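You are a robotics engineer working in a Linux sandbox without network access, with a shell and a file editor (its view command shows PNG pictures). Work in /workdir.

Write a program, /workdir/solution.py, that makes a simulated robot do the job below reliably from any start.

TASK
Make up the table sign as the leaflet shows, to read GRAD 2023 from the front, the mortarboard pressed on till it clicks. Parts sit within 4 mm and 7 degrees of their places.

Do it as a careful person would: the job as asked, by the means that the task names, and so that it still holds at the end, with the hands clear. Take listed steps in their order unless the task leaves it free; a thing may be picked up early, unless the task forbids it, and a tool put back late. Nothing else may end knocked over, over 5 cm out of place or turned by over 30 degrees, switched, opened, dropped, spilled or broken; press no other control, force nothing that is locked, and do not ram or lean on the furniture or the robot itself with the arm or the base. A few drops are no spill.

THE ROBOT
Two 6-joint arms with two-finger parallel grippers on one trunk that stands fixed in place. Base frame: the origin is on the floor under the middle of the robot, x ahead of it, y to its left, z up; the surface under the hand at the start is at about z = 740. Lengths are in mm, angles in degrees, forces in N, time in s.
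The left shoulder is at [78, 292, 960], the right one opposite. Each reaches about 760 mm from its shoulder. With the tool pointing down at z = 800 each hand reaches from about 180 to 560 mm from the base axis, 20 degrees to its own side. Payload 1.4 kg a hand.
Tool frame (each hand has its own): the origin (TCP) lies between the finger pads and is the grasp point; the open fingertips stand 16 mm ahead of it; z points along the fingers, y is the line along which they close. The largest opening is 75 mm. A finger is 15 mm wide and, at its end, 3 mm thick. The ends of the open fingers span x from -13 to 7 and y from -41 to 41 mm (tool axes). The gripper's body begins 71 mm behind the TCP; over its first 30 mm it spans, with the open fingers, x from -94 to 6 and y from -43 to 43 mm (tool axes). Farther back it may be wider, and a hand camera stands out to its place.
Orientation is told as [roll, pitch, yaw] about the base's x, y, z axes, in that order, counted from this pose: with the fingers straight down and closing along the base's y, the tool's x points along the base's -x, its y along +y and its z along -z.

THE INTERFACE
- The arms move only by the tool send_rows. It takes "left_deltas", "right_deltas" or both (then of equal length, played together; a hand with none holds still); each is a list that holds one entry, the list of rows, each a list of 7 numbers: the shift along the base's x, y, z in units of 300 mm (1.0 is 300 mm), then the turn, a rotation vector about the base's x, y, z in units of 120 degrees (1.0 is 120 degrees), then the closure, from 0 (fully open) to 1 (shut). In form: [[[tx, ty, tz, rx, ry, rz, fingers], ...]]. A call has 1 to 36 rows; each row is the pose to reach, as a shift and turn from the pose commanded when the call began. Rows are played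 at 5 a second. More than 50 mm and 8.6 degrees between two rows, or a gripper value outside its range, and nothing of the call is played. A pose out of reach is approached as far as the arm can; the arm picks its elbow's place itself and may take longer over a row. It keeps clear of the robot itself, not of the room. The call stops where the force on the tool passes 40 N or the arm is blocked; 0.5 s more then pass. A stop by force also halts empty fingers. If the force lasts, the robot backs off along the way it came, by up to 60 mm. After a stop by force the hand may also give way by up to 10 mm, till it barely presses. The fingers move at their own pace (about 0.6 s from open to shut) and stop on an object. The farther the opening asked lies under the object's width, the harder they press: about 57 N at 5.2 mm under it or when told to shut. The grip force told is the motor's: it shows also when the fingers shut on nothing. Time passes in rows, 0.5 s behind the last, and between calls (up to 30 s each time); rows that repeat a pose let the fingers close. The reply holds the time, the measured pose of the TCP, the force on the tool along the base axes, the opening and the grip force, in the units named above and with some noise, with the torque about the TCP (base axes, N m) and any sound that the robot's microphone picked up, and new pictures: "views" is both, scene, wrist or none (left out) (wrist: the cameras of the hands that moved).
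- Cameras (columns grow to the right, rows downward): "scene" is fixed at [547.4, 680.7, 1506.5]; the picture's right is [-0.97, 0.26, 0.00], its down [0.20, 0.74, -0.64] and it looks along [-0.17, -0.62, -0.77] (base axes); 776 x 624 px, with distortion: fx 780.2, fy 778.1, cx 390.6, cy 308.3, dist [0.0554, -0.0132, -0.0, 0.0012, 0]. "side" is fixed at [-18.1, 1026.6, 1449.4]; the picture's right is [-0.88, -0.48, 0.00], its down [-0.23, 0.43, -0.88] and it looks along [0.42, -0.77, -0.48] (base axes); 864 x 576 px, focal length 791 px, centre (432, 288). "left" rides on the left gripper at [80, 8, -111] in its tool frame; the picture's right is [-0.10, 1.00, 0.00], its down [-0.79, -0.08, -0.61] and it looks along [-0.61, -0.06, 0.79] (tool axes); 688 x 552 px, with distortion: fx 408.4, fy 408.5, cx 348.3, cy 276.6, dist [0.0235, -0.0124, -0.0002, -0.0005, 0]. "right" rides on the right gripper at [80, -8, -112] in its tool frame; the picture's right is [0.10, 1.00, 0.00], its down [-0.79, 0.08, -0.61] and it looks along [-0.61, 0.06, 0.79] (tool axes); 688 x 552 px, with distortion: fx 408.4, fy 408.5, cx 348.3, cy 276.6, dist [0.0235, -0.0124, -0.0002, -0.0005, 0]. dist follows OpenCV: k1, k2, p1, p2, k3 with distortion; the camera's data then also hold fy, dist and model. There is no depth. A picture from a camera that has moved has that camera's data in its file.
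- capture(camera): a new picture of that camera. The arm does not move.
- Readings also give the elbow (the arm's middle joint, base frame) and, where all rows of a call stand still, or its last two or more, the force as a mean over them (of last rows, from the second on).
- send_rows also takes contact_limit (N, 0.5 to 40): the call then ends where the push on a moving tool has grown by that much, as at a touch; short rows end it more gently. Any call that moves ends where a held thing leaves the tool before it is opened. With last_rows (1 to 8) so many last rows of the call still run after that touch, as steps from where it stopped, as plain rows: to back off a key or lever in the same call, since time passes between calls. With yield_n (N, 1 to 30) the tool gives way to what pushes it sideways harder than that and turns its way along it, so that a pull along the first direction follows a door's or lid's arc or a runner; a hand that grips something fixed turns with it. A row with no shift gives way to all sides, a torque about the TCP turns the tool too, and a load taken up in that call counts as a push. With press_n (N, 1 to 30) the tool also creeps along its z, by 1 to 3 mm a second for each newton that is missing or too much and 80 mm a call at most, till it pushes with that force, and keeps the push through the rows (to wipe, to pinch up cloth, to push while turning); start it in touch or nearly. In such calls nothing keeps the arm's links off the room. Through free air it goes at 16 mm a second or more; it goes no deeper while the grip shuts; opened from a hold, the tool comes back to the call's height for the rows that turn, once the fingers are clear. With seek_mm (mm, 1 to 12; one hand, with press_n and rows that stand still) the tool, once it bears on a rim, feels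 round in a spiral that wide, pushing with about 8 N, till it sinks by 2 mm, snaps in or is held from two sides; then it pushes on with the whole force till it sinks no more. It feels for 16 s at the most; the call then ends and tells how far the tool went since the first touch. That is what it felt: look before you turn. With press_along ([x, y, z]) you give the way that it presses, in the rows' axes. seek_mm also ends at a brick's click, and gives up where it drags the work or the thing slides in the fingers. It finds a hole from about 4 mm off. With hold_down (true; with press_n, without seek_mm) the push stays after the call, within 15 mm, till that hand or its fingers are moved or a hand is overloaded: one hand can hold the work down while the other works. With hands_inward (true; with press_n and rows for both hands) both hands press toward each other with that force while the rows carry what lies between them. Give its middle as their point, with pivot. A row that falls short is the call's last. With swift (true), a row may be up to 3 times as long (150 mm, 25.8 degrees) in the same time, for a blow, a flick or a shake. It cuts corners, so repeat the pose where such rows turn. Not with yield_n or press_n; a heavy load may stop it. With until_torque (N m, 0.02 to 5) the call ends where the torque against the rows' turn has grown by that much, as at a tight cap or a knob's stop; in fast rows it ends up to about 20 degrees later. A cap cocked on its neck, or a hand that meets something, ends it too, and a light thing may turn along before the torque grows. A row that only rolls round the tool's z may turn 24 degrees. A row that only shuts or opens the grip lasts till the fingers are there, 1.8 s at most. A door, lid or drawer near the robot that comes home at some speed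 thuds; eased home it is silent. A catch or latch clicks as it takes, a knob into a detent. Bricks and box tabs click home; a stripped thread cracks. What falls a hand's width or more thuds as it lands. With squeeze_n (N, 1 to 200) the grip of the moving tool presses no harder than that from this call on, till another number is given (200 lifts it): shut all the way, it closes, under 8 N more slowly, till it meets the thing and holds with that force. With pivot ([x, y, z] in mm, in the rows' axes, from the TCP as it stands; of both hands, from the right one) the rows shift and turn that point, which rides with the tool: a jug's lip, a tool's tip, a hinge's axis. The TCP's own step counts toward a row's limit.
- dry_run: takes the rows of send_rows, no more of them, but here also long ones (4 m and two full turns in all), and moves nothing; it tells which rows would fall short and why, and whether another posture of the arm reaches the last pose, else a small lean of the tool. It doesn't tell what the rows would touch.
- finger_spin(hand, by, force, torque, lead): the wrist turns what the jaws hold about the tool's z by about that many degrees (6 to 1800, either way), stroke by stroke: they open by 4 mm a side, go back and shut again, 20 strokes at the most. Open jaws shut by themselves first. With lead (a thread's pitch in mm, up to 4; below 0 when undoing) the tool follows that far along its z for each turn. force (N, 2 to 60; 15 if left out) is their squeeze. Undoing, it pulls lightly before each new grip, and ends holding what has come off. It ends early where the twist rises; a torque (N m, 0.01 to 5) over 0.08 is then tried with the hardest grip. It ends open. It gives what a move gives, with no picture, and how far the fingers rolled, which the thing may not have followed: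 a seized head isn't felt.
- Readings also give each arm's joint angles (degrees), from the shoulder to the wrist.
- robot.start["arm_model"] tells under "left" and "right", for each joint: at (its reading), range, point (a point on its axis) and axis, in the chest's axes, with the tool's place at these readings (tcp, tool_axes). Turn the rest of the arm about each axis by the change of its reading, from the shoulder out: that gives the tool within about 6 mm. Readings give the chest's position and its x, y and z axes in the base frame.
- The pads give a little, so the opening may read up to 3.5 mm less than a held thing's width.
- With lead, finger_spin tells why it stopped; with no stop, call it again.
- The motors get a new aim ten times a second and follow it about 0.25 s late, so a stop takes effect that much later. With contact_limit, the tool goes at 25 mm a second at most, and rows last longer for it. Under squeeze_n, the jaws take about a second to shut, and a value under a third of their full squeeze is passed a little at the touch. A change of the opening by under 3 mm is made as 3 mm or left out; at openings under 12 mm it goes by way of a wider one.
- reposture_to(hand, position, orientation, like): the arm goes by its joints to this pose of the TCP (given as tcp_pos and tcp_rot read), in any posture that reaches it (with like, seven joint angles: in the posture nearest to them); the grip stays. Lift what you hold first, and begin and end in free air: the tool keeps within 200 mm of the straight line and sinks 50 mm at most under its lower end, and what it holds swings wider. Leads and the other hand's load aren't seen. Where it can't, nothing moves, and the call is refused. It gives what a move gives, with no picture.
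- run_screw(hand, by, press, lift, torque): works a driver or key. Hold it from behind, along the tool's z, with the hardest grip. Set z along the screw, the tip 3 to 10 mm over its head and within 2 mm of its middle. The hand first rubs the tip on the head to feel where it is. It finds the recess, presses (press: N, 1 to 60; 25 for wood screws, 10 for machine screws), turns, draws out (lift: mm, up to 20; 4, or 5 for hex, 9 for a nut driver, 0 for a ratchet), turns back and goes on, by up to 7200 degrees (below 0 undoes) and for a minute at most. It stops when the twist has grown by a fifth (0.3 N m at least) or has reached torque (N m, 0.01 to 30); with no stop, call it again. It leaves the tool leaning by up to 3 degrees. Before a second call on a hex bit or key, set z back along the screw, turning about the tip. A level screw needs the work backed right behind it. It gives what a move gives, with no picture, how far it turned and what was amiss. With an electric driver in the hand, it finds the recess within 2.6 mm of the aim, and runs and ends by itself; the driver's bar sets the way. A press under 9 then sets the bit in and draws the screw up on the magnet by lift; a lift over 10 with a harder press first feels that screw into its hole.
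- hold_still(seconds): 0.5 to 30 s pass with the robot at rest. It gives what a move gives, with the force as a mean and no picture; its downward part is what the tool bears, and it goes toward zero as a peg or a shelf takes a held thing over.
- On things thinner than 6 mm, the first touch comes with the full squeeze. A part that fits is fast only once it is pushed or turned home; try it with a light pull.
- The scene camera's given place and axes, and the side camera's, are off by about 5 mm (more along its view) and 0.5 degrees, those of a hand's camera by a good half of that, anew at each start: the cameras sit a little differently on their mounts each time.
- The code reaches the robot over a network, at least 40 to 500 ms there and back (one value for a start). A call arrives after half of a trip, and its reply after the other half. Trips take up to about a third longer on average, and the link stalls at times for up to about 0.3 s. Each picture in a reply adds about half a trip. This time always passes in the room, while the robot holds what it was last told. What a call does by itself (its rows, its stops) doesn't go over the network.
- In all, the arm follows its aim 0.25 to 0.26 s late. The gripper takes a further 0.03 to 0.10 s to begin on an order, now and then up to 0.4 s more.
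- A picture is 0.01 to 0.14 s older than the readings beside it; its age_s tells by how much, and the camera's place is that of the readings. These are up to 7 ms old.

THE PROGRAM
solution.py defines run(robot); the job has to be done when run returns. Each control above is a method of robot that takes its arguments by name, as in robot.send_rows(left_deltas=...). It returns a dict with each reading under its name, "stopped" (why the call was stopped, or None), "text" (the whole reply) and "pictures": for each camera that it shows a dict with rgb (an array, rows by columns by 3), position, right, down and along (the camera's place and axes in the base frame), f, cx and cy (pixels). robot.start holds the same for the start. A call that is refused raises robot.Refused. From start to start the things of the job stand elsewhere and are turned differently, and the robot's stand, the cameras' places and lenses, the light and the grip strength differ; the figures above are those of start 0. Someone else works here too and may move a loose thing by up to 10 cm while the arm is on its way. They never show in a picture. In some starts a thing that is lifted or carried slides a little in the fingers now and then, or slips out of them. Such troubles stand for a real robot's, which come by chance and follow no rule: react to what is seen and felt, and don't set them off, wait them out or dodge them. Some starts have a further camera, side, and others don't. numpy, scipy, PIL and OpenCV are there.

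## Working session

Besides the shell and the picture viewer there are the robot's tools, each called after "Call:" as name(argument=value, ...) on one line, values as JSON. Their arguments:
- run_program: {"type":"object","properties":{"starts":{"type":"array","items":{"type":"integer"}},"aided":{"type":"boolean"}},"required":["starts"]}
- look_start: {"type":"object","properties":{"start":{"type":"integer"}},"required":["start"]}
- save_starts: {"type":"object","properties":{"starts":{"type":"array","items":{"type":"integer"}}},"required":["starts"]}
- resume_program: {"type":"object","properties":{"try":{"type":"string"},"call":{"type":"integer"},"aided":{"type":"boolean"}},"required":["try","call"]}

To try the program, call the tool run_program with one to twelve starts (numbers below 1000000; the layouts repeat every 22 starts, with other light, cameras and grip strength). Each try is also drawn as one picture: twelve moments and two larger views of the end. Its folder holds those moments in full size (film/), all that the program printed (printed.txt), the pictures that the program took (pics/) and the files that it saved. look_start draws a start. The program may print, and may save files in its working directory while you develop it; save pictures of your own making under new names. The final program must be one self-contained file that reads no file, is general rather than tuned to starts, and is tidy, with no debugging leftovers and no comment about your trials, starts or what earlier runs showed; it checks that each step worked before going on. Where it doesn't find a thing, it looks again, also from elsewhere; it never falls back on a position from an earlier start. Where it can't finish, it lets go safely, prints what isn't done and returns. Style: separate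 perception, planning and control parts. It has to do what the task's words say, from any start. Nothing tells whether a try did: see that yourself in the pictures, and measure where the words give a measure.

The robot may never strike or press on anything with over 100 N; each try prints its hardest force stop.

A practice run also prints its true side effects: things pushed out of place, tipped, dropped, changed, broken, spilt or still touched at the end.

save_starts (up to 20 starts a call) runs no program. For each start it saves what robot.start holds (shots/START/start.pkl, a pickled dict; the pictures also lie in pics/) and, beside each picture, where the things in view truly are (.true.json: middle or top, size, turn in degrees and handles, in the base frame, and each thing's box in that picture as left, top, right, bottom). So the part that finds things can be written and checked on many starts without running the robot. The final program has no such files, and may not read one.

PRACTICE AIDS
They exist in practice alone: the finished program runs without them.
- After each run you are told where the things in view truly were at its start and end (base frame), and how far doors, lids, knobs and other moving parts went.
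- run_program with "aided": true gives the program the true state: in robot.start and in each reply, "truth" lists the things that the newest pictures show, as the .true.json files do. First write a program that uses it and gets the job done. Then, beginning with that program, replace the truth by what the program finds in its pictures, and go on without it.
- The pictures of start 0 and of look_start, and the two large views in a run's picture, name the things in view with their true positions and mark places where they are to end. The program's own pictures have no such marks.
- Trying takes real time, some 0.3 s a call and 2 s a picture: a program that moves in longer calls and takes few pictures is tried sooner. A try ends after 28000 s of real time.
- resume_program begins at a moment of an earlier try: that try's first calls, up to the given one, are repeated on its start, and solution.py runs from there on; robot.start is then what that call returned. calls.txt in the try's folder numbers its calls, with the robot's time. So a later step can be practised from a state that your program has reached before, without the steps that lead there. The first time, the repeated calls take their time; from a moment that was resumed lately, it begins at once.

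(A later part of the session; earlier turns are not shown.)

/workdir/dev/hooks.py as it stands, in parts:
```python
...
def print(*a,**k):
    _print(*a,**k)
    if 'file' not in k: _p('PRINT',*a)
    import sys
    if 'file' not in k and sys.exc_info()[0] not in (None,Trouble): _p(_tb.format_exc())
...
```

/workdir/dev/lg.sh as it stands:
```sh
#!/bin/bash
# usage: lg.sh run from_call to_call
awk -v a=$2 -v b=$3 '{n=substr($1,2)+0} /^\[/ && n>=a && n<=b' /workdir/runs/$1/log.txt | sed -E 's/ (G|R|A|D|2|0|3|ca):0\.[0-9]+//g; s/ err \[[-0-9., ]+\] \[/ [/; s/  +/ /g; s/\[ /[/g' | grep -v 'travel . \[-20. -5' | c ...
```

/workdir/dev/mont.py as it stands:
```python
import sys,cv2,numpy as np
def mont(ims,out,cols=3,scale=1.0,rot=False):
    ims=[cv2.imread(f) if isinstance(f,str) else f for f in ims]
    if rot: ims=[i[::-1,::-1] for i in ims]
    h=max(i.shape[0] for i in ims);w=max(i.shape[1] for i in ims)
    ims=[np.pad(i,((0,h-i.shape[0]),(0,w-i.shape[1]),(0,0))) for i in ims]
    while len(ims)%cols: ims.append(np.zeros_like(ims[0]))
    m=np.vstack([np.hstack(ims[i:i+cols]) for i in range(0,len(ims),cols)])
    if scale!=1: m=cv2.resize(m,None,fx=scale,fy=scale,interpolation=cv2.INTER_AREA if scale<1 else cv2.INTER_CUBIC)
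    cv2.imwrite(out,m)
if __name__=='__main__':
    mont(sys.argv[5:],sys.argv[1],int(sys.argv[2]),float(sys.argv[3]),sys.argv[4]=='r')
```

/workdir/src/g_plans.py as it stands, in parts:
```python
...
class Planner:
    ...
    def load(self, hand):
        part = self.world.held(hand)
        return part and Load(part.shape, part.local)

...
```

```bash
cd /workdir; r=runs/030_start223; python3 dev/mont.py /tmp/m.jpg 3 0.7 n $r/o269*.jpg $r/o271*.jpg $r/o272*.jpg $r/o273*.jpg $r/o274*.jpg $r/o275*.jpg
```

```text
(no output)
```

View /tmp/m.jpg

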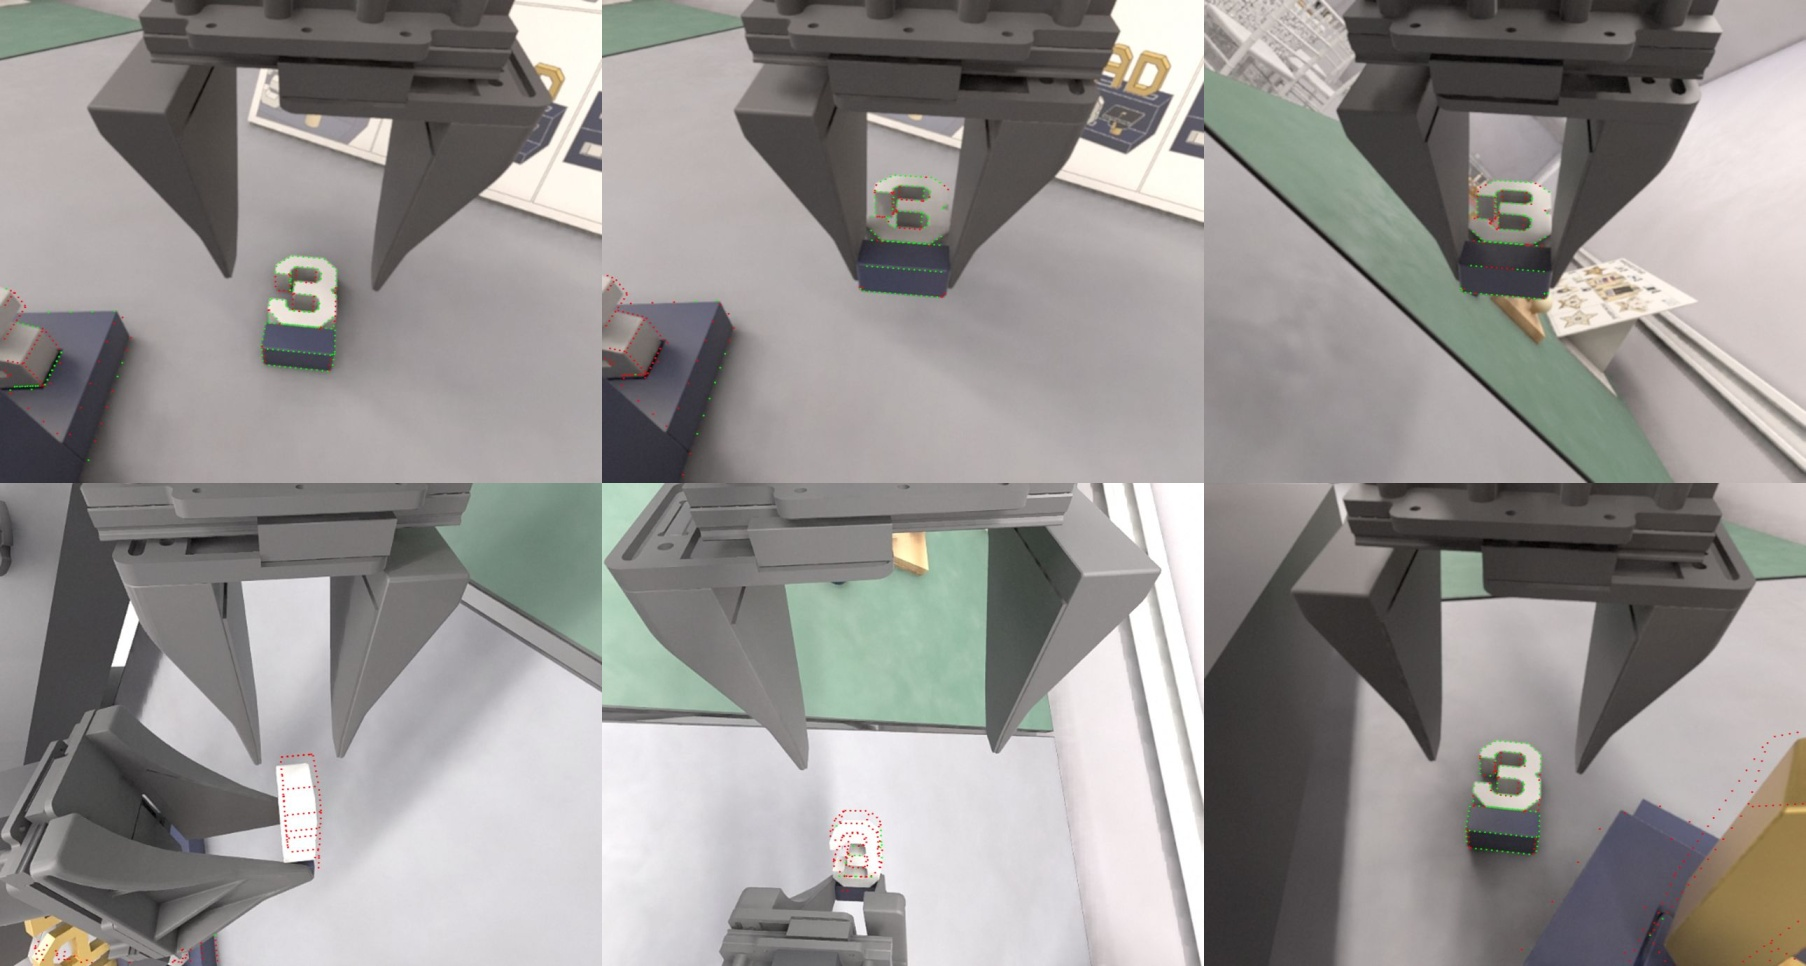

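```bash
cd /workdir; dev/lg.sh 030_start217 80 220 200 | grep -v glide | head -120; dev/lg.sh 030_start217 495 526 200
```

```text
[83 154] grip r 52.0 51.1 True moved [-2.2 -1.5 0.7 -0.1 0.4 -0.3]
[85 156] pic 32 right G*:0.76 Gheld[-0. 0.2 -0.1 0.1 0.2 0.4] 0.2s
[85 156] HAND_OVER G y[-4, 0, 70]z[-0.5, -0.0, -0.87]c-1o30 m46
[86 161] !! send_rows stopped in row 21 (right hand): the held thing left the tool; the commanded pose is now the measured one ['stopped in row 21 (right hand): the held thing left the tool; the comma
[86 161] PRINT Trouble: the G slipped from the right hand
[86 161] SURVEY
[89 167] pic 33 scene pl:0.87 1.1s
[90 167] pic 34 left 0.2s
[91 167] pic 35 right pl:0.85 ('NEW', ['G']) 9.6s
[91 167] RELOCATE G 0
[91 167] PULLPLAN [-100. 0. 0.] left x[-31, 20, 75]z[-0.13, -0.97, -0.19]c-1o0 m22
[91 167] COME_DOWN G left x[-31, 20, 75]z[-0.13, -0.97, -0.19]c-1o0 m22
[93 186] travel l [13. 66. 57. -3. 87. 93.] [732.5 87.2 862.1]
[94 186] pic 36 scene pl:0.88 0.3s
[95 186] pic 37 left G*:0.82 G[734.7 51.9 765.1]@178 0.1s
[95 186] confirm G True
[97 190] pic 38 left G*:0.83 G[734.7 52. 765.1]@178 0.1s
[105 207] pic 39 left ('NEW', ['G']) 1.0s
[105 207] PRINT Trouble: the G had to be drawn into the open
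[105 207] START_AFRESH
[106 213] SURVEY
[107 213] pic 40 scene ('NEW', ['plinth', 'G', 'R', 'A', 'D', '0', '3', 'cap']) 8.3s
[108 213] pic 41 left ('NEW', ['2']) 1.8s
[109 213] pic 42 right ('NEW', ['2']) 0.7s
[109 213] GLANCE left 
[110 229] travel l [40. 13. 94. 61. 77. 20.] [285. 43.2 968.6]
[111 229] pic 43 left pl:0.66 0.5s
[112 229] pic 44 scene pl:0.89 0.3s
[113 234] GLANCE right 
[114 237] travel r [39. 12. 98. 60. 81. -2.] [305.5 -75.9 948. ]
[115 237] pic 45 right pl:0.77 0.4s
[116 237] pic 46 scene pl:0.90 0.2s
[117 242] RELOCATE G 0
[117 242] PULLPLAN [-76.6 -64.3 0. ] right y[25, 19, 5]z[-0.83, -0.5, 0.26]c+1o0 m31
[117 242] COME_DOWN G right y[25, 19, 5]z[-0.83, -0.5, 0.26]c+1o0 m31
[118 250] travel r [25. 63. 74. -15. 97. 94.] [667.5 10.1 828.4]
[119 250] pic 47 scene pl:0.89 0.3s
[120 250] pic 48 right G*:0.79 G[700.2 52.9 748. ]@178 0.1s
[120 250] confirm G True
[122 253] pic 49 right G*:0.76 G[700.3 52.9 748. ]@178 0.1s
[131 272] pic 50 right 1.1s
[131 272] PRINT Trouble: the G had to be drawn into the open
[131 272] SURVEY
[133 278] pic 51 scene pl:0.86 ('NEW', ['G']) 1.1s
[134 278] pic 52 left 0.2s
[135 278] pic 53 right pl:0.87 0.3s
[135 278] RELOCATE G 0
[135 278] PULLPLAN [-76.6 -64.3 0. ] right x[23, 19, 2]z[-0.58, -0.5, 0.64]c-1o0 m34
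[135 278] COME_DOWN G right x[23, 19, 2]z[-0.58, -0.5, 0.64]c-1o0 m34
[136 288] travel r [25. 64. 63. -6. 71. -57.] [669.8 6.1 828.3]
[137 288] pic 54 scene pl:0.88 0.2s
[138 288] pic 55 right G*:0.83 G[699.6 52.5 748. ]@177 0.2s
[138 288] confirm G True
[140 291] pic 56 right G*:0.64 G[699.7 52.6 748. ]@177 0.2s
[149 310] pic 57 right ('NEW', ['G']) 1.0s
[149 310] PRINT Trouble: the G had to be drawn into the open
[149 310] SURVEY
[151 316] pic 58 scene pl:0.86 0.2s
[152 316] pic 59 left 0.2s
[153 316] pic 60 right pl:0.85 0.2s
[153 316] RELOCATE G 0
[153 316] PULLPLAN [-76.6 -64.3 0. ] right z[24, 19, 3]z[-0.72, -0.5, 0.49]c+1o0 m37
[153 316] COME_DOWN G right z[24, 19, 3]z[-0.72, -0.5, 0.49]c+1o0 m37
[154 324] travel r [22. 65. 61. -6. 82. 40.] [665.3 7.4 827.7]
[155 324] pic 61 scene pl:0.88 0.3s
[156 324] pic 62 right G*:0.73 G[699.3 53.1 748. ]@176 0.1s
[156 324] confirm G True
[158 328] pic 63 right G*:0.73 G[699.3 53.1 748. ]@176 0.1s
[165 344] pic 64 right ('NEW', ['G']) 1.0s
[165 344] PRINT Trouble: the G had to be drawn into the open
[165 344] START_AFRESH
[166 350] SURVEY
[167 350] pic 65 scene ('NEW', ['plinth', 'G', 'A', 'D', '0', '3']) 10.3s
[168 350] pic 66 left ('NEW', ['2', '2']) 1.3s
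[169 350] pic 67 right pl:0.87 ('NEW', ['cap']) 4.1s
[169 350] GLANCE left 
[170 370] travel l [19. 20. 106. 33. 75. 88.] [430.6 82.6 903.8]
[171 370] pic 68 left pl:0.87 ('NEW', ['R']) 0.8s
[172 370] pic 69 scene pl:0.90 0.3s
[173 375] RELOCATE G 0
[173 375] PULLPLAN [-100. 0. 0.] left x[23, 21, 9]z[-0.58, -0.77, -0.27]c-1o0 m42
[173 375] COME_DOWN G left x[23, 21, 9]z[-0.58, -0.77, -0.27]c-1o0 m42
[174 381] travel l [19. 72. 37. 32. 81. 85.] [669.1 21. 831.7]
[175 381] pic 70 scene pl:0.88 0.3s
[176 381] pic 71 left G*:0.72 G[698.4 49.9 748.1]@175 0.2s
[176 381] confirm G True
[178 385] pic 72 left G*:0.72 G[698.2 50. 748.1]@175 0.2s
[185 401] pic 73 left ('NEW', ['G']) 0.9s
[185 401] PRINT Trouble: the G had to be drawn into the open
[185 401] SURVEY
[187 407] pic 74 scene pl:0.86 0.3s
[188 407] pic 75 left 0.2s
[189 407] pic 76 right pl:0.84 0.2s
[189 407] COME_DOWN G right x[0, 5, 8]z[-0.0, -0.64, 0.77]c-1o62 m138
[190 414] travel r [23. 66. 52. 18. 63. -24.] [633. -7.1 815.1]
[191 414] pic 77 scene pl:0.88 0.3s
[192 414] pic 78 right G*:0.83 G[655.3 31. 748. ]@146 0.3s
[192 414] confirm G True
[194 418] pic 79 right G*:0.57 G[655.7 30.8 748. ]@146 0.2s
[198 424] grip r 52.0 51.1 True moved [0.1 0.1 0.2 0. -0. 0. ]
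[200 426] pic 80 right | MISS Gheld[0. 0. 0. 0. 0. 0.] 0.2s
[200 426] HAND_OVER G y[-6, 0, 71]z[-0.64, -0.0, -0.77]c-1o30 m66
[201 429] travel r [18. 43. 103. -44. 36. 3.] [534.9 -1. 907.3]
[202 429] pic 81 right | MISS Gheld[0. 0. 0. 0. 0. 0.] 0.1s
[204 435] travel l [6. 45. 65. 39. 39. 33.] [554.2 103.5 964.4]
[205 435] pic 82 left G*:0.60 Gheld[-0.8 -0.1 -0.3 -0.4 -0.1 0.5] 0.1s
[206 435] pic 83 right | MISS Gheld[-0.8 -0.1 -0.3 -0.4 -0.1 0.5] 0.1s
[208 437] pic 84 left G*:0.67 Gheld[-0.8 -0. -0.1 -0.3 -0. 0.5] 0.1s
[213 445] grip l 16.0 15.5 True moved [0.2 0.1 -0.4 0.1 0. -0. ]
[216 449] pic 85 right | MISS Gheld[0. 0. 0. 0. 0. 0.] 0.1s
[217 449] pic 86 left G*:0.66 Gheld[0.1 0.1 0.2 -0. -0.1 -0. ] 0.1s
[217 449] SEAT G 0
[219 459] travel l [54. 26. 90. 28. 70. -21.] [317. -123.4 925.8]
[220 459] pic 87 left | MISS Gseat[0.1 -2.8 42.9 -0.8 -0.5 0.4] 0.2s
[220 459] WATCH_FACE right G
[497 921] pic 197 scene pl:0.79 0.1s
[498 921] pic 198 left 0.0s
[499 921] pic 199 right 0.1s
[499 921] COME_DOWN 2 right x[0, -3, 8]z[0.0, 0.98, 0.17]c-1o58 m90
[500 927] travel r [2. 36. 96. 40. 92. 18.] [455.4 -280.8 818.6]
[501 927] pic 200 scene pl:0.80 0.1s
[502 927] pic 201 right 2*:0.83 2[477.9 -286.8 747.9]@-108 0.0s
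[502 927] confirm 2 True
[503 930] glide r 39.3 err [0.3 -0.4 -1.4 -0.1 0. -0.2] F [0.7 -0.5 1.9] w 58.3
[504 930] pic 202 right 2*:0.86 2[477.9 -286.9 747.9]@-108 0.1s
[505 932] glide r 19.3 err [-0.8 0.5 -0.2 0.2 0.2 0.4] F [0.5 -0.1 1.2] w 58.3
[506 933] grip r 36.0 35.3 True moved [-0.4 -0. -0.8 -0. -0. -0.1]
[507 935] glide r 55.0 err [-1.5 -0.3 -3.4 -0. 0.4 -0.1] F [0.3 0.7 -2.1] w 35.3
[508 935] pic 203 right 2*:0.80 2held[-2.3 0.3 2.2 -0.1 -0.7 0.2] 0.1s
[508 935] HAND_OVER 2 y[-2, 0, 47]z[-0.17, -0.0, -0.98]c-1o30 m37
[509 942] travel r [63. 68. 49. 4. 98. -45.] [421.7 291.7 850.7]
[510 942] pic 204 right 2*:0.78 2held[-0.5 0.2 -0.8 0.1 4.7 0.1] 0.1s
[511 944] PRINT Trouble: no free route for the left arm
[511 944] HAND_OVER 2 y[-2, 0, 47]z[-0.17, -0.0, -0.98]c-1o30 m37
[512 949] travel r [8. 48. 65. 56. 76. -90.] [568.1 -227. 858.1]
[513 949] pic 205 right 2*:0.92 pl:0.83 2held[-0.2 0.1 -1.1 0.3 4.8 0. ] 0.1s
[515 957] travel l [28. 82. 65. -59. 24. -95.] [566.1 -124.7 846. ]
[516 957] pic 206 left 2*:0.62 2held[-0.2 -0. -1.6 0.1 4.3 -0.1] 0.1s
[517 957] pic 207 right 2*:0.93 pl:0.84 2held[-0.1 -0. -1.3 0.2 4.6 -0.1] 0.1s
[518 959] glide l 22.7 err [0.4 -0.2 1.9 -0.2 -0.4 -0. ] F [-3.1 2.7 2.2] w 30.4
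[519 959] pic 208 left 2*:0.66 2held[0.2 -0.1 -1.5 0.1 4.9 -0.2] 0.1s
[520 961] glide l 28.8 err [1.2 0.6 0.4 0.5 0.4 -0.1] F [-4.1 2.7 1.9] w 30.4
[521 963] grip l 16.0 15.2 True moved [0.1 -1.1 -0.1 -0.1 0. 0.3]
[523 967] glide r 50.0 err [0.2 -0.7 1.2 -0.1 0.3 -0.1] F [0.7 1. -1.3] w 58.3
[524 967] pic 209 right 2*:0.89 pl:0.86 2held[-0.4 -0.2 -0.5 -0.1 -0.1 0.3] 0.1s
[525 967] pic 210 left 2*:0.70 2held[-0.2 0.5 0.5 -0.2 -0. 0.2] 0.1s
[525 967] SEAT 2 6
```

```bash
cd /workdir; dev/lg.sh 030_start219 74 92 260; cat src/f_space.py
```

```text
[74 159] pic 27 scene pl:0.77 0.3s
[75 159] pic 28 left pl*:0.73 plinth[580.6 -110.9 779. ]@-65 0.2s
[76 162] glide l 36.4 err [0.3 -1. 0.2 -0.2 -0.2 -0.2] F [0.4 0.8 1.4] w 75.0
[77 162] pic 29 left pl*:0.74 plinth[580.6 -110.9 779. ]@-65 0.3s
[78 164] glide l 20.4 err [-0.5 -0.3 -0. 0. -0.1 -0.2] F [0.3 -0.9 1.5] w 75.0
[79 166] grip l 60.0 59.9 True moved [0.5 0.5 -0.8 0.1 -0. 0.2]
[80 171] glide l 292.2 err [8.6 -0.7 2.5 -0.8 -0.3 3.1] F [4.9 -4. -5.3] w 59.9
[81 172] glide l 2.5 err [0.9 1. 1.7 -0.4 -0.1 0.1] F [-3.3 2. 3.3] w 59.9
[82 174] !! send_rows None []
[82 174] PRINT Trouble: the left arm didn't get there: left hand out of reach, approached as far as the arm can
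[82 174] SURVEY
[85 185] pic 30 scene pl:0.88 0.5s
[86 185] pic 31 left pl:0.71 0.2s
[87 185] pic 32 right 0.2s
[87 185] GLANCE right 
[89 192] travel r [52. 20. 89. 62. 85. -42.] [295.9 -25.2 943.5]
[90 192] pic 33 right pl:0.83 0.7s
[91 192] pic 34 scene pl:0.83 0.3s
[92 198] COME_DOWN G right x[0, -4, 8]z[0.0, 0.94, 0.34]c-1o74 m115


# ======================================================================================
# Planning: room to move
# ======================================================================================

FAR = 60.0
# From careful to bold: the clearance on the way, how fast it has to grow away from a cramped end,
# and how many random waypoints are tried.
ROUTE_TERMS = ((22, 0.25, 0), (22, 0.25, 25), (22, 0.25, 60), (22, 0.08, 25), (10, 0.03, 60))
ARM_BERTH = 18.0
PARKED = np.array([-20.0, -5.0, 100.0, 78.0, 90.0, -20.0])

Load = collections.namedtuple("Load", "shape local")


def block(low, high):
    return Shape(low, high, lambda points: box_distance(points, low, high)), np.eye(4)


# The table, the robot's stand and trunk, and the wall.
FIXTURES = [block((-900, -1500, 0), (1500, 1500, TABLE_Z)),
            block((-900, -560, 0), (170, 560, 880)),
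            block((-900, -520, 0), (140, 520, 1020)),
            block((950, -1500, 0), (1500, 1500, 2500))]


def swollen(bodies, by):
    def swell(shape):
        return Shape(shape.low - by, shape.high + by, lambda points: shape.distance(points) - by)

    return [(swell(shape), T) for shape, T in bodies]


def gaps_to(bodies, points, radii=0.0):
    """For each stack of balls, how far it is from the nearest of the bodies, up to FAR."""
    reach = FAR + np.max(radii)
    radii = np.broadcast_to(radii, points.shape[:-1])
    gaps = np.full(len(points), FAR)
    lows, highs = points.min(1), points.max(1)
    for shape, T in bodies:
        corners = apply(T, shell(shape.low, shape.high, 1e9))
        near = ((lows < corners.max(0) + reach) & (highs > corners.min(0) - reach)).all(1)
        local = apply(inverse(T), points[near])
        gap = box_distance(local, shape.low, shape.high) - radii[near]
        close = gap < FAR / 2
        gap[close] = shape.distance(local[close]) - radii[near][close]
        gaps[near] = np.minimum(gaps[near], gap.min(1))
    return gaps


def gripper_gaps(bodies, tools, opening):
    """The clearance of a gripper at a stack of poses; its rear is given a wider berth."""
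    balls = gripper_balls(round(opening))
    berth = 0.03 * np.linalg.norm(balls[:, [0, 2]] - (0, 16), axis=1)
    return gaps_to(bodies, apply(tools, balls[:, :3]), balls[:, 3] + berth)


def link_gaps(bodies, frames):
    """The clearance of forearm and wrist, for a stack of an arm's link frames."""
    elbow, end, wrist = frames[1:4, :, :3, 3]
    motor = wrist + 58 * frames[2, :, :3, 0]
    balls = np.stack([0.5 * elbow + 0.5 * end, 0.25 * elbow + 0.75 * end, end, wrist, motor], 1)
    return gaps_to(bodies, balls, 55.0)


class Space:
    """The room that an arm has among some bodies, with its opening and what it holds."""

    def __init__(self, arm, bodies, opening, load=None):
        self.arm, self.bodies, self.opening, self.load = arm, bodies + FIXTURES, opening, load

    def gaps(self, qs):
        """The clearance at each row of joint readings."""
        frames = self.arm.frames(qs)
        gaps = np.minimum(gripper_gaps(self.bodies, frames[-1], self.opening),
                          link_gaps(self.bodies, frames))
        if self.load is not None:
            hull = apply(frames[-1] @ self.load.local, self.load.shape.hull)
            gaps = np.minimum(gaps, gaps_to(self.bodies, hull))
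        return gaps

    def raised(self, q):
        """Readings that hold the tool higher than q does, and nearer the shoulder."""
        T = self.arm.frames(q)[-1]
        inward = unit((60, 300 * side_of(self.arm.hand), T[2, 3]) - T[:3, 3])
        moves = [shift(*(up * Z + back * inward)) @ T
                 for up, back in ((50, 0), (110, 0), (110, 60), (180, 60), (0, 80))]
        qs = self.arm.angles(np.array(moves + [T @ shift(z=-70)]))
        return list(qs[joint_room(qs) > 2])

    def route(self, goal, random):
        """Joint readings to pass, in straight legs, from here to the goal; None if barred."""
        start = self.arm.q
        ends = np.array([start, goal])
        end_gaps = self.gaps(ends)
        end_points = self.arm.frames(ends)[-1][:, :3, 3]
        if end_gaps[1] < -12:
            return None

        def is_free(gap, growth, a, b):
            qs = np.linspace(a, b, int(abs(b - a).max() / 2.5) + 2)
            away = np.linalg.norm(self.arm.frames(qs)[-1][:, None, :3, 3] - end_points, axis=-1)
            near_ends = np.minimum(0.8 * end_gaps, end_gaps) - 1 + growth * away
            return np.all(self.gaps(qs) >= np.minimum(gap, near_ends.min(1)))

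        vias = self.raised(start) + self.raised(goal) + self.raised((start + goal) / 2) + [PARKED]
        for gap, growth, extra in ROUTE_TERMS:
            drawn = random.uniform(ends.min(0) - 25, ends.max(0) + 25, (4 * extra + 1, 6))
            drawn = drawn[(joint_room(drawn) > 5) & (self.gaps(drawn) > gap)][:extra]
            route = shortest_route([start, goal] + vias + list(drawn),
                                   functools.partial(is_free, gap, growth))
            if route is not None:
                return route
        return None


def shortest_route(nodes, is_free):
    """The shortest way from the first node to the second, testing legs only as they are needed."""
    nodes = np.array(nodes)
    lengths = np.linalg.norm((nodes[:, None] - nodes) * (1, 1, 1, 0.6, 0.6, 0.3), axis=-1) + 10
    tested = set()
    for _ in range(150):
        before = csgraph.dijkstra(lengths, indices=0, return_predecessors=True)[1]
        if before[1] < 0:
            break
        chain = [1]
        while chain[0] != 0:
            chain.insert(0, before[chain[0]])
        for leg in set(zip(chain, chain[1:])) - tested:
            if not is_free(*nodes[list(leg)]):
                lengths[leg] = lengths[leg[::-1]] = 0
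                break
            tested.add(leg)
        else:
            return nodes[chain[1:]]
    return None


# ======================================================================================
# Planning: ways to take hold
# ======================================================================================

TIP_HEIGHT = 3.0

# The tool's pose in the thing's frame, the width that it grips, the opening with which it comes
# and goes, and a cost.
Grasp = collections.namedtuple("Grasp", "local width opening cost")


def jaws(point, closing, outward, width, gapes, cost=0.0, pad=9.0):
    """The grasps, either way round, that pinch a point from the outward side."""
    return [Grasp(pose(np.c_[np.cross(outward, y), y, -outward], point + pad * outward), width,
                  min(width + gape, FULL_OPENING), cost + 3.0 * i)
            for y in (closing, -closing) for i, gape in enumerate(gapes)]


def leaning(axis, toward, angle):
    return axis * np.cos(angle * RAD) + toward * np.sin(angle * RAD)


@functools.lru_cache(None)
def seating_grasps(kind):
    """The grasps with which a part can be set in its seat."""
    if kind == "cap":
        middle = Z * (BOARD_LOW + BOARD_TOP) / 2
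        return [grasp for lean in range(-50, 51, 10) for grasp in
                jaws(middle, X, leaning(Z, Y, lean), 2 * BOARD, (21, 10), abs(lean) / 8, pad=5.0)]
    top = Z * (shape_of(kind).high[2] - 9)
    return [grasp for lean in range(-40, 41, 10) for grasp in
            jaws(top, Y, leaning(Z, X, lean), 2 * HALF_THICKNESS, (14,), abs(lean) / 5, pad=0.0)]


@functools.lru_cache(None)
def picking_grasps(kind):
    """The grasps with which a part can be taken from the table, however it rests."""
    grasps = list(seating_grasps(kind))
    if kind == "cap":
        for angle, lean in itertools.product((-50, 50), range(-40, 41, 20)):
            closing = leaning(X, Y, angle)
            outward = leaning(-Z, np.cross(Z, closing), lean)
            grasps += jaws(Z * 2.5, closing, outward, 2 * CROWN, (20,), 5.0)
        for side, lean in itertools.product((-X, X), range(0, 51, 10)):
            beside_tassel = Z * (BOARD_LOW + BOARD_TOP) / 2 + 14 * side
            grasps += jaws(beside_tassel, Y, leaning(Z, side, lean), 2 * BOARD, (21,), 8.0, pad=5.0)
        return grasps
    half, _, height = shape_of(kind).high
    for face, lean in itertools.product((-Y, Y), (*range(-50, 41, 10), 45, 50)):
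        depth = TIP_HEIGHT - HALF_THICKNESS + 7 * (np.cos(lean * RAD) + abs(np.sin(lean * RAD)))
        for z, cost in ((FOOT / 2 + 1, 0.0), (height - 0.75 * half, 6.0)):
            grasps += jaws(z * Z + depth * face, X, leaning(face, -Z, lean), 2 * half, (22, 10),
                           cost + abs(lean - 20) / 15)
    for angle in range(50, 311, 20):
        foot = np.array([(half - 10) * np.sin(angle * RAD), 0, FOOT / 2 + 1])
        grasps += jaws(foot, Y, leaning(Z, X, angle), 2 * HALF_THICKNESS, (20,), 3.0, pad=5.0)
    return grasps


@functools.lru_cache(None)
def sliding_grasps():
    """The grasps by which the plinth is slid: across its upper tier, or between two slots."""
    grasps = []
    for lean in range(-45, 46, 15):
        for x in range(-120, 121, 40):
            grasps += jaws(np.array([x, 30, UPPER_TIER - 14]), Y, leaning(Z, X, lean), 60.0, (15,),
                           abs(x) / 20)
        for x in (-66, 0, 66) if abs(lean) >= 30 else ():
            grasps += jaws(np.array([x, 30, UPPER_TIER + 3.5]), X, leaning(Z, Y, lean), 13.4, (24,),
                           6 + abs(x) / 10)
    return grasps


def touches(shape, T):
    """The poses, as grasps, in which shut fingertips hover over the flat top of a thing at T."""
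    points, normals = shape.surface
    tops = points[normals @ T[2, :3] > 0.9]
    placed = apply(T, tops)
    merits = placed[:, 2] - shape.distance(tops - 6 * T[2, :3]) - 0.02 * placed[:, 0]
    over = inverse(T) @ shift(*placed[merits.argmax()] + 8 * Z) if len(tops) else None
    return [Grasp(over @ rot_z(yaw) @ rot_y(-lean) @ DOWN @ rot_z(roll) @ shift(z=-16), 0.0, 0.0,
                  lean / 10)
            for yaw in range(-90, 91, 15) for lean in range(0, 61, 10) for roll in range(0, 360, 45)
            if over is not None]
```

```bash
cd /workdir; dev/lg.sh 030_start217 120 131 200; cat > /tmp/q.py <<'E'
exec(open('/workdir/dev/lib.py').read())
ms=pickle.load(open('/workdir/runs/030_start217/moves.pkl','rb'))
for n,k,r,a in ms:
    if 255<r['clock']<275 or 385<r['clock']<402 or 190<r['clock']<208:
        h='left' if 'left_deltas' in k else 'right'
        print(round(r['clock']),n,h,len(k.get(h+'_deltas',[[]])[0]),np.array(r[h+'_tcp_pos']),'aim before',a[h][:3,3],np.array(r[h+'_force']),r[h+'_width'])
E
python3 /tmp/q.py; r=runs/030_start217; python3 dev/mont.py /tmp/m.jpg 3 0.7 n $r/o037*.jpg $r/o039*.jpg $r/o049*.jpg $r/o050*.jpg $r/o057*.jpg $r/o073*.jpg
```

```text
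[120 250] pic 48 right G*:0.79 G[700.2 52.9 748. ]@178 0.1s
[120 250] confirm G True
[121 253] glide r 35.9 err [1. 0.8 2.1 0.1 -0.1 0.2] F [-3.7 -1.2 2.2] w 0.0
[122 253] pic 49 right G*:0.76 G[700.3 52.9 748. ]@178 0.1s
[123 255] glide r 21.9 err [0.6 0.5 2.3 0. -0.3 -0.1] F [-3.2 -0.9 2.4] w 0.0
[124 256] glide r 2.4 err [-1.5 0.5 -3.1 0. 0.3 0.1] F [-0.8 -0.2 1.2] w 0.0
[125 258] glide r 3.5 err [-0.5 0.2 -2.3 -0.3 0.2 -0. ] F [-1.2 -0.3 -1.2] w 0.0
[126 259] glide r 2.3 err [0.1 0.5 0. -0.1 -0.1 -0.1] F [4.8 1.9 -2.3] w 0.0
[129 270] glide r 55.0 err [-0.3 -0.1 -0.2 -0. 0. 0. ] F [1.7 1.6 -1.9] w 0.0
[131 272] pic 50 right 1.1s
[131 272] PRINT Trouble: the G had to be drawn into the open
[131 272] SURVEY
190 send_rows left 6 [735.7  87.1 829.7] aim before [734.25  83.7  858.43] [-4.3  0.8  1.5] 0.0
192 send_rows left 4 [735.   86.8 826.3] aim before [735.91  86.26 823.12] [-5.6  1.   1.2] 0.0
193 send_rows left 5 [735.5  88.7 804.2] aim before [734.69  87.39 818.63] [-4.5  1.3  1.1] 0.0
195 send_rows left 4 [736.1  88.9 807.1] aim before [737.14  91.03 800.73] [ 5.2 -0.8 -1.2] 0.0
203 send_rows left 36 [639.3  90.8 809.1] aim before [738.78  89.8  819.48] [ 2.2 -0.8 -2.5] 0.0
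204 send_rows left 2 [639.4  90.8 812.9] aim before [638.78  89.8  815.48] [ 2.9 -0.5 -0.8] 0.0
206 send_rows left 7 [638.8  92.4 869.2] aim before [638.78  89.8  819.48] [ 1.2 -0.2 -0.9] 0.0
207 send_rows left 4 [638.5  91.9 869.6] aim before [641.83  91.32 880.37] [ 0.4  0.3 -0.9] 75.0
256 send_rows right 4 [665.4  10.5 764.9] aim before [666.34  14.92 765.5 ] [-0.8 -0.2  1.2] 0.0
258 send_rows right 4 [667.1   9.2 766.3] aim before [664.47  10.65 758.85] [-1.2 -0.3 -1.2] 0.0
259 send_rows right 4 [667.7   9.8 769.2] aim before [672.31  10.16 781.87] [ 4.8  1.9 -2.3] 0.0
267 send_rows right 36 [593.2 -54.6 767.6] aim before [670.88   9.78 781.95] [ 2.2  0.4 -2.7] 0.0
268 send_rows right 3 [594.4 -53.8 776.7] aim before [594.28 -54.5  773.95] [ 2.2  1.  -2.2] 0.0
270 send_rows right 7 [594.5 -54.6 831.9] aim before [594.28 -54.5  781.95] [ 1.7  1.6 -1.9] 0.0
272 send_rows right 4 [593.7 -54.7 832.1] aim before [593.72 -55.15 837.21] [ 1.9  0.9 -1.8] 75.0
387 send_rows left 5 [666.9  19.8 775. ] aim before [663.84  17.81 785.83] [-2.3  0.8  2. ] 0.0
388 send_rows left 4 [667.2  18.5 777.1] aim before [665.89  17.79 768.63] [ 5.2 -0.5 -1.3] 0.0
396 send_rows left 36 [569.9  15.3 778.9] aim before [669.76  14.91 788.65] [ 2.8 -0.2 -1.4] 0.0
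397 send_rows left 2 [569.5  15.7 782. ] aim before [569.76  14.91 784.65] [ 3.1 -1.3 -2. ] 0.0
399 send_rows left 7 [569.2  17.5 836.1] aim before [569.76  14.91 788.65] [-0.4  0.6 -1.4] 0.0
401 send_rows left 4 [569.9  17.  838.6] aim before [572.23  15.92 847.88] [ 1.7 -0.9 -1.7] 74.7
```

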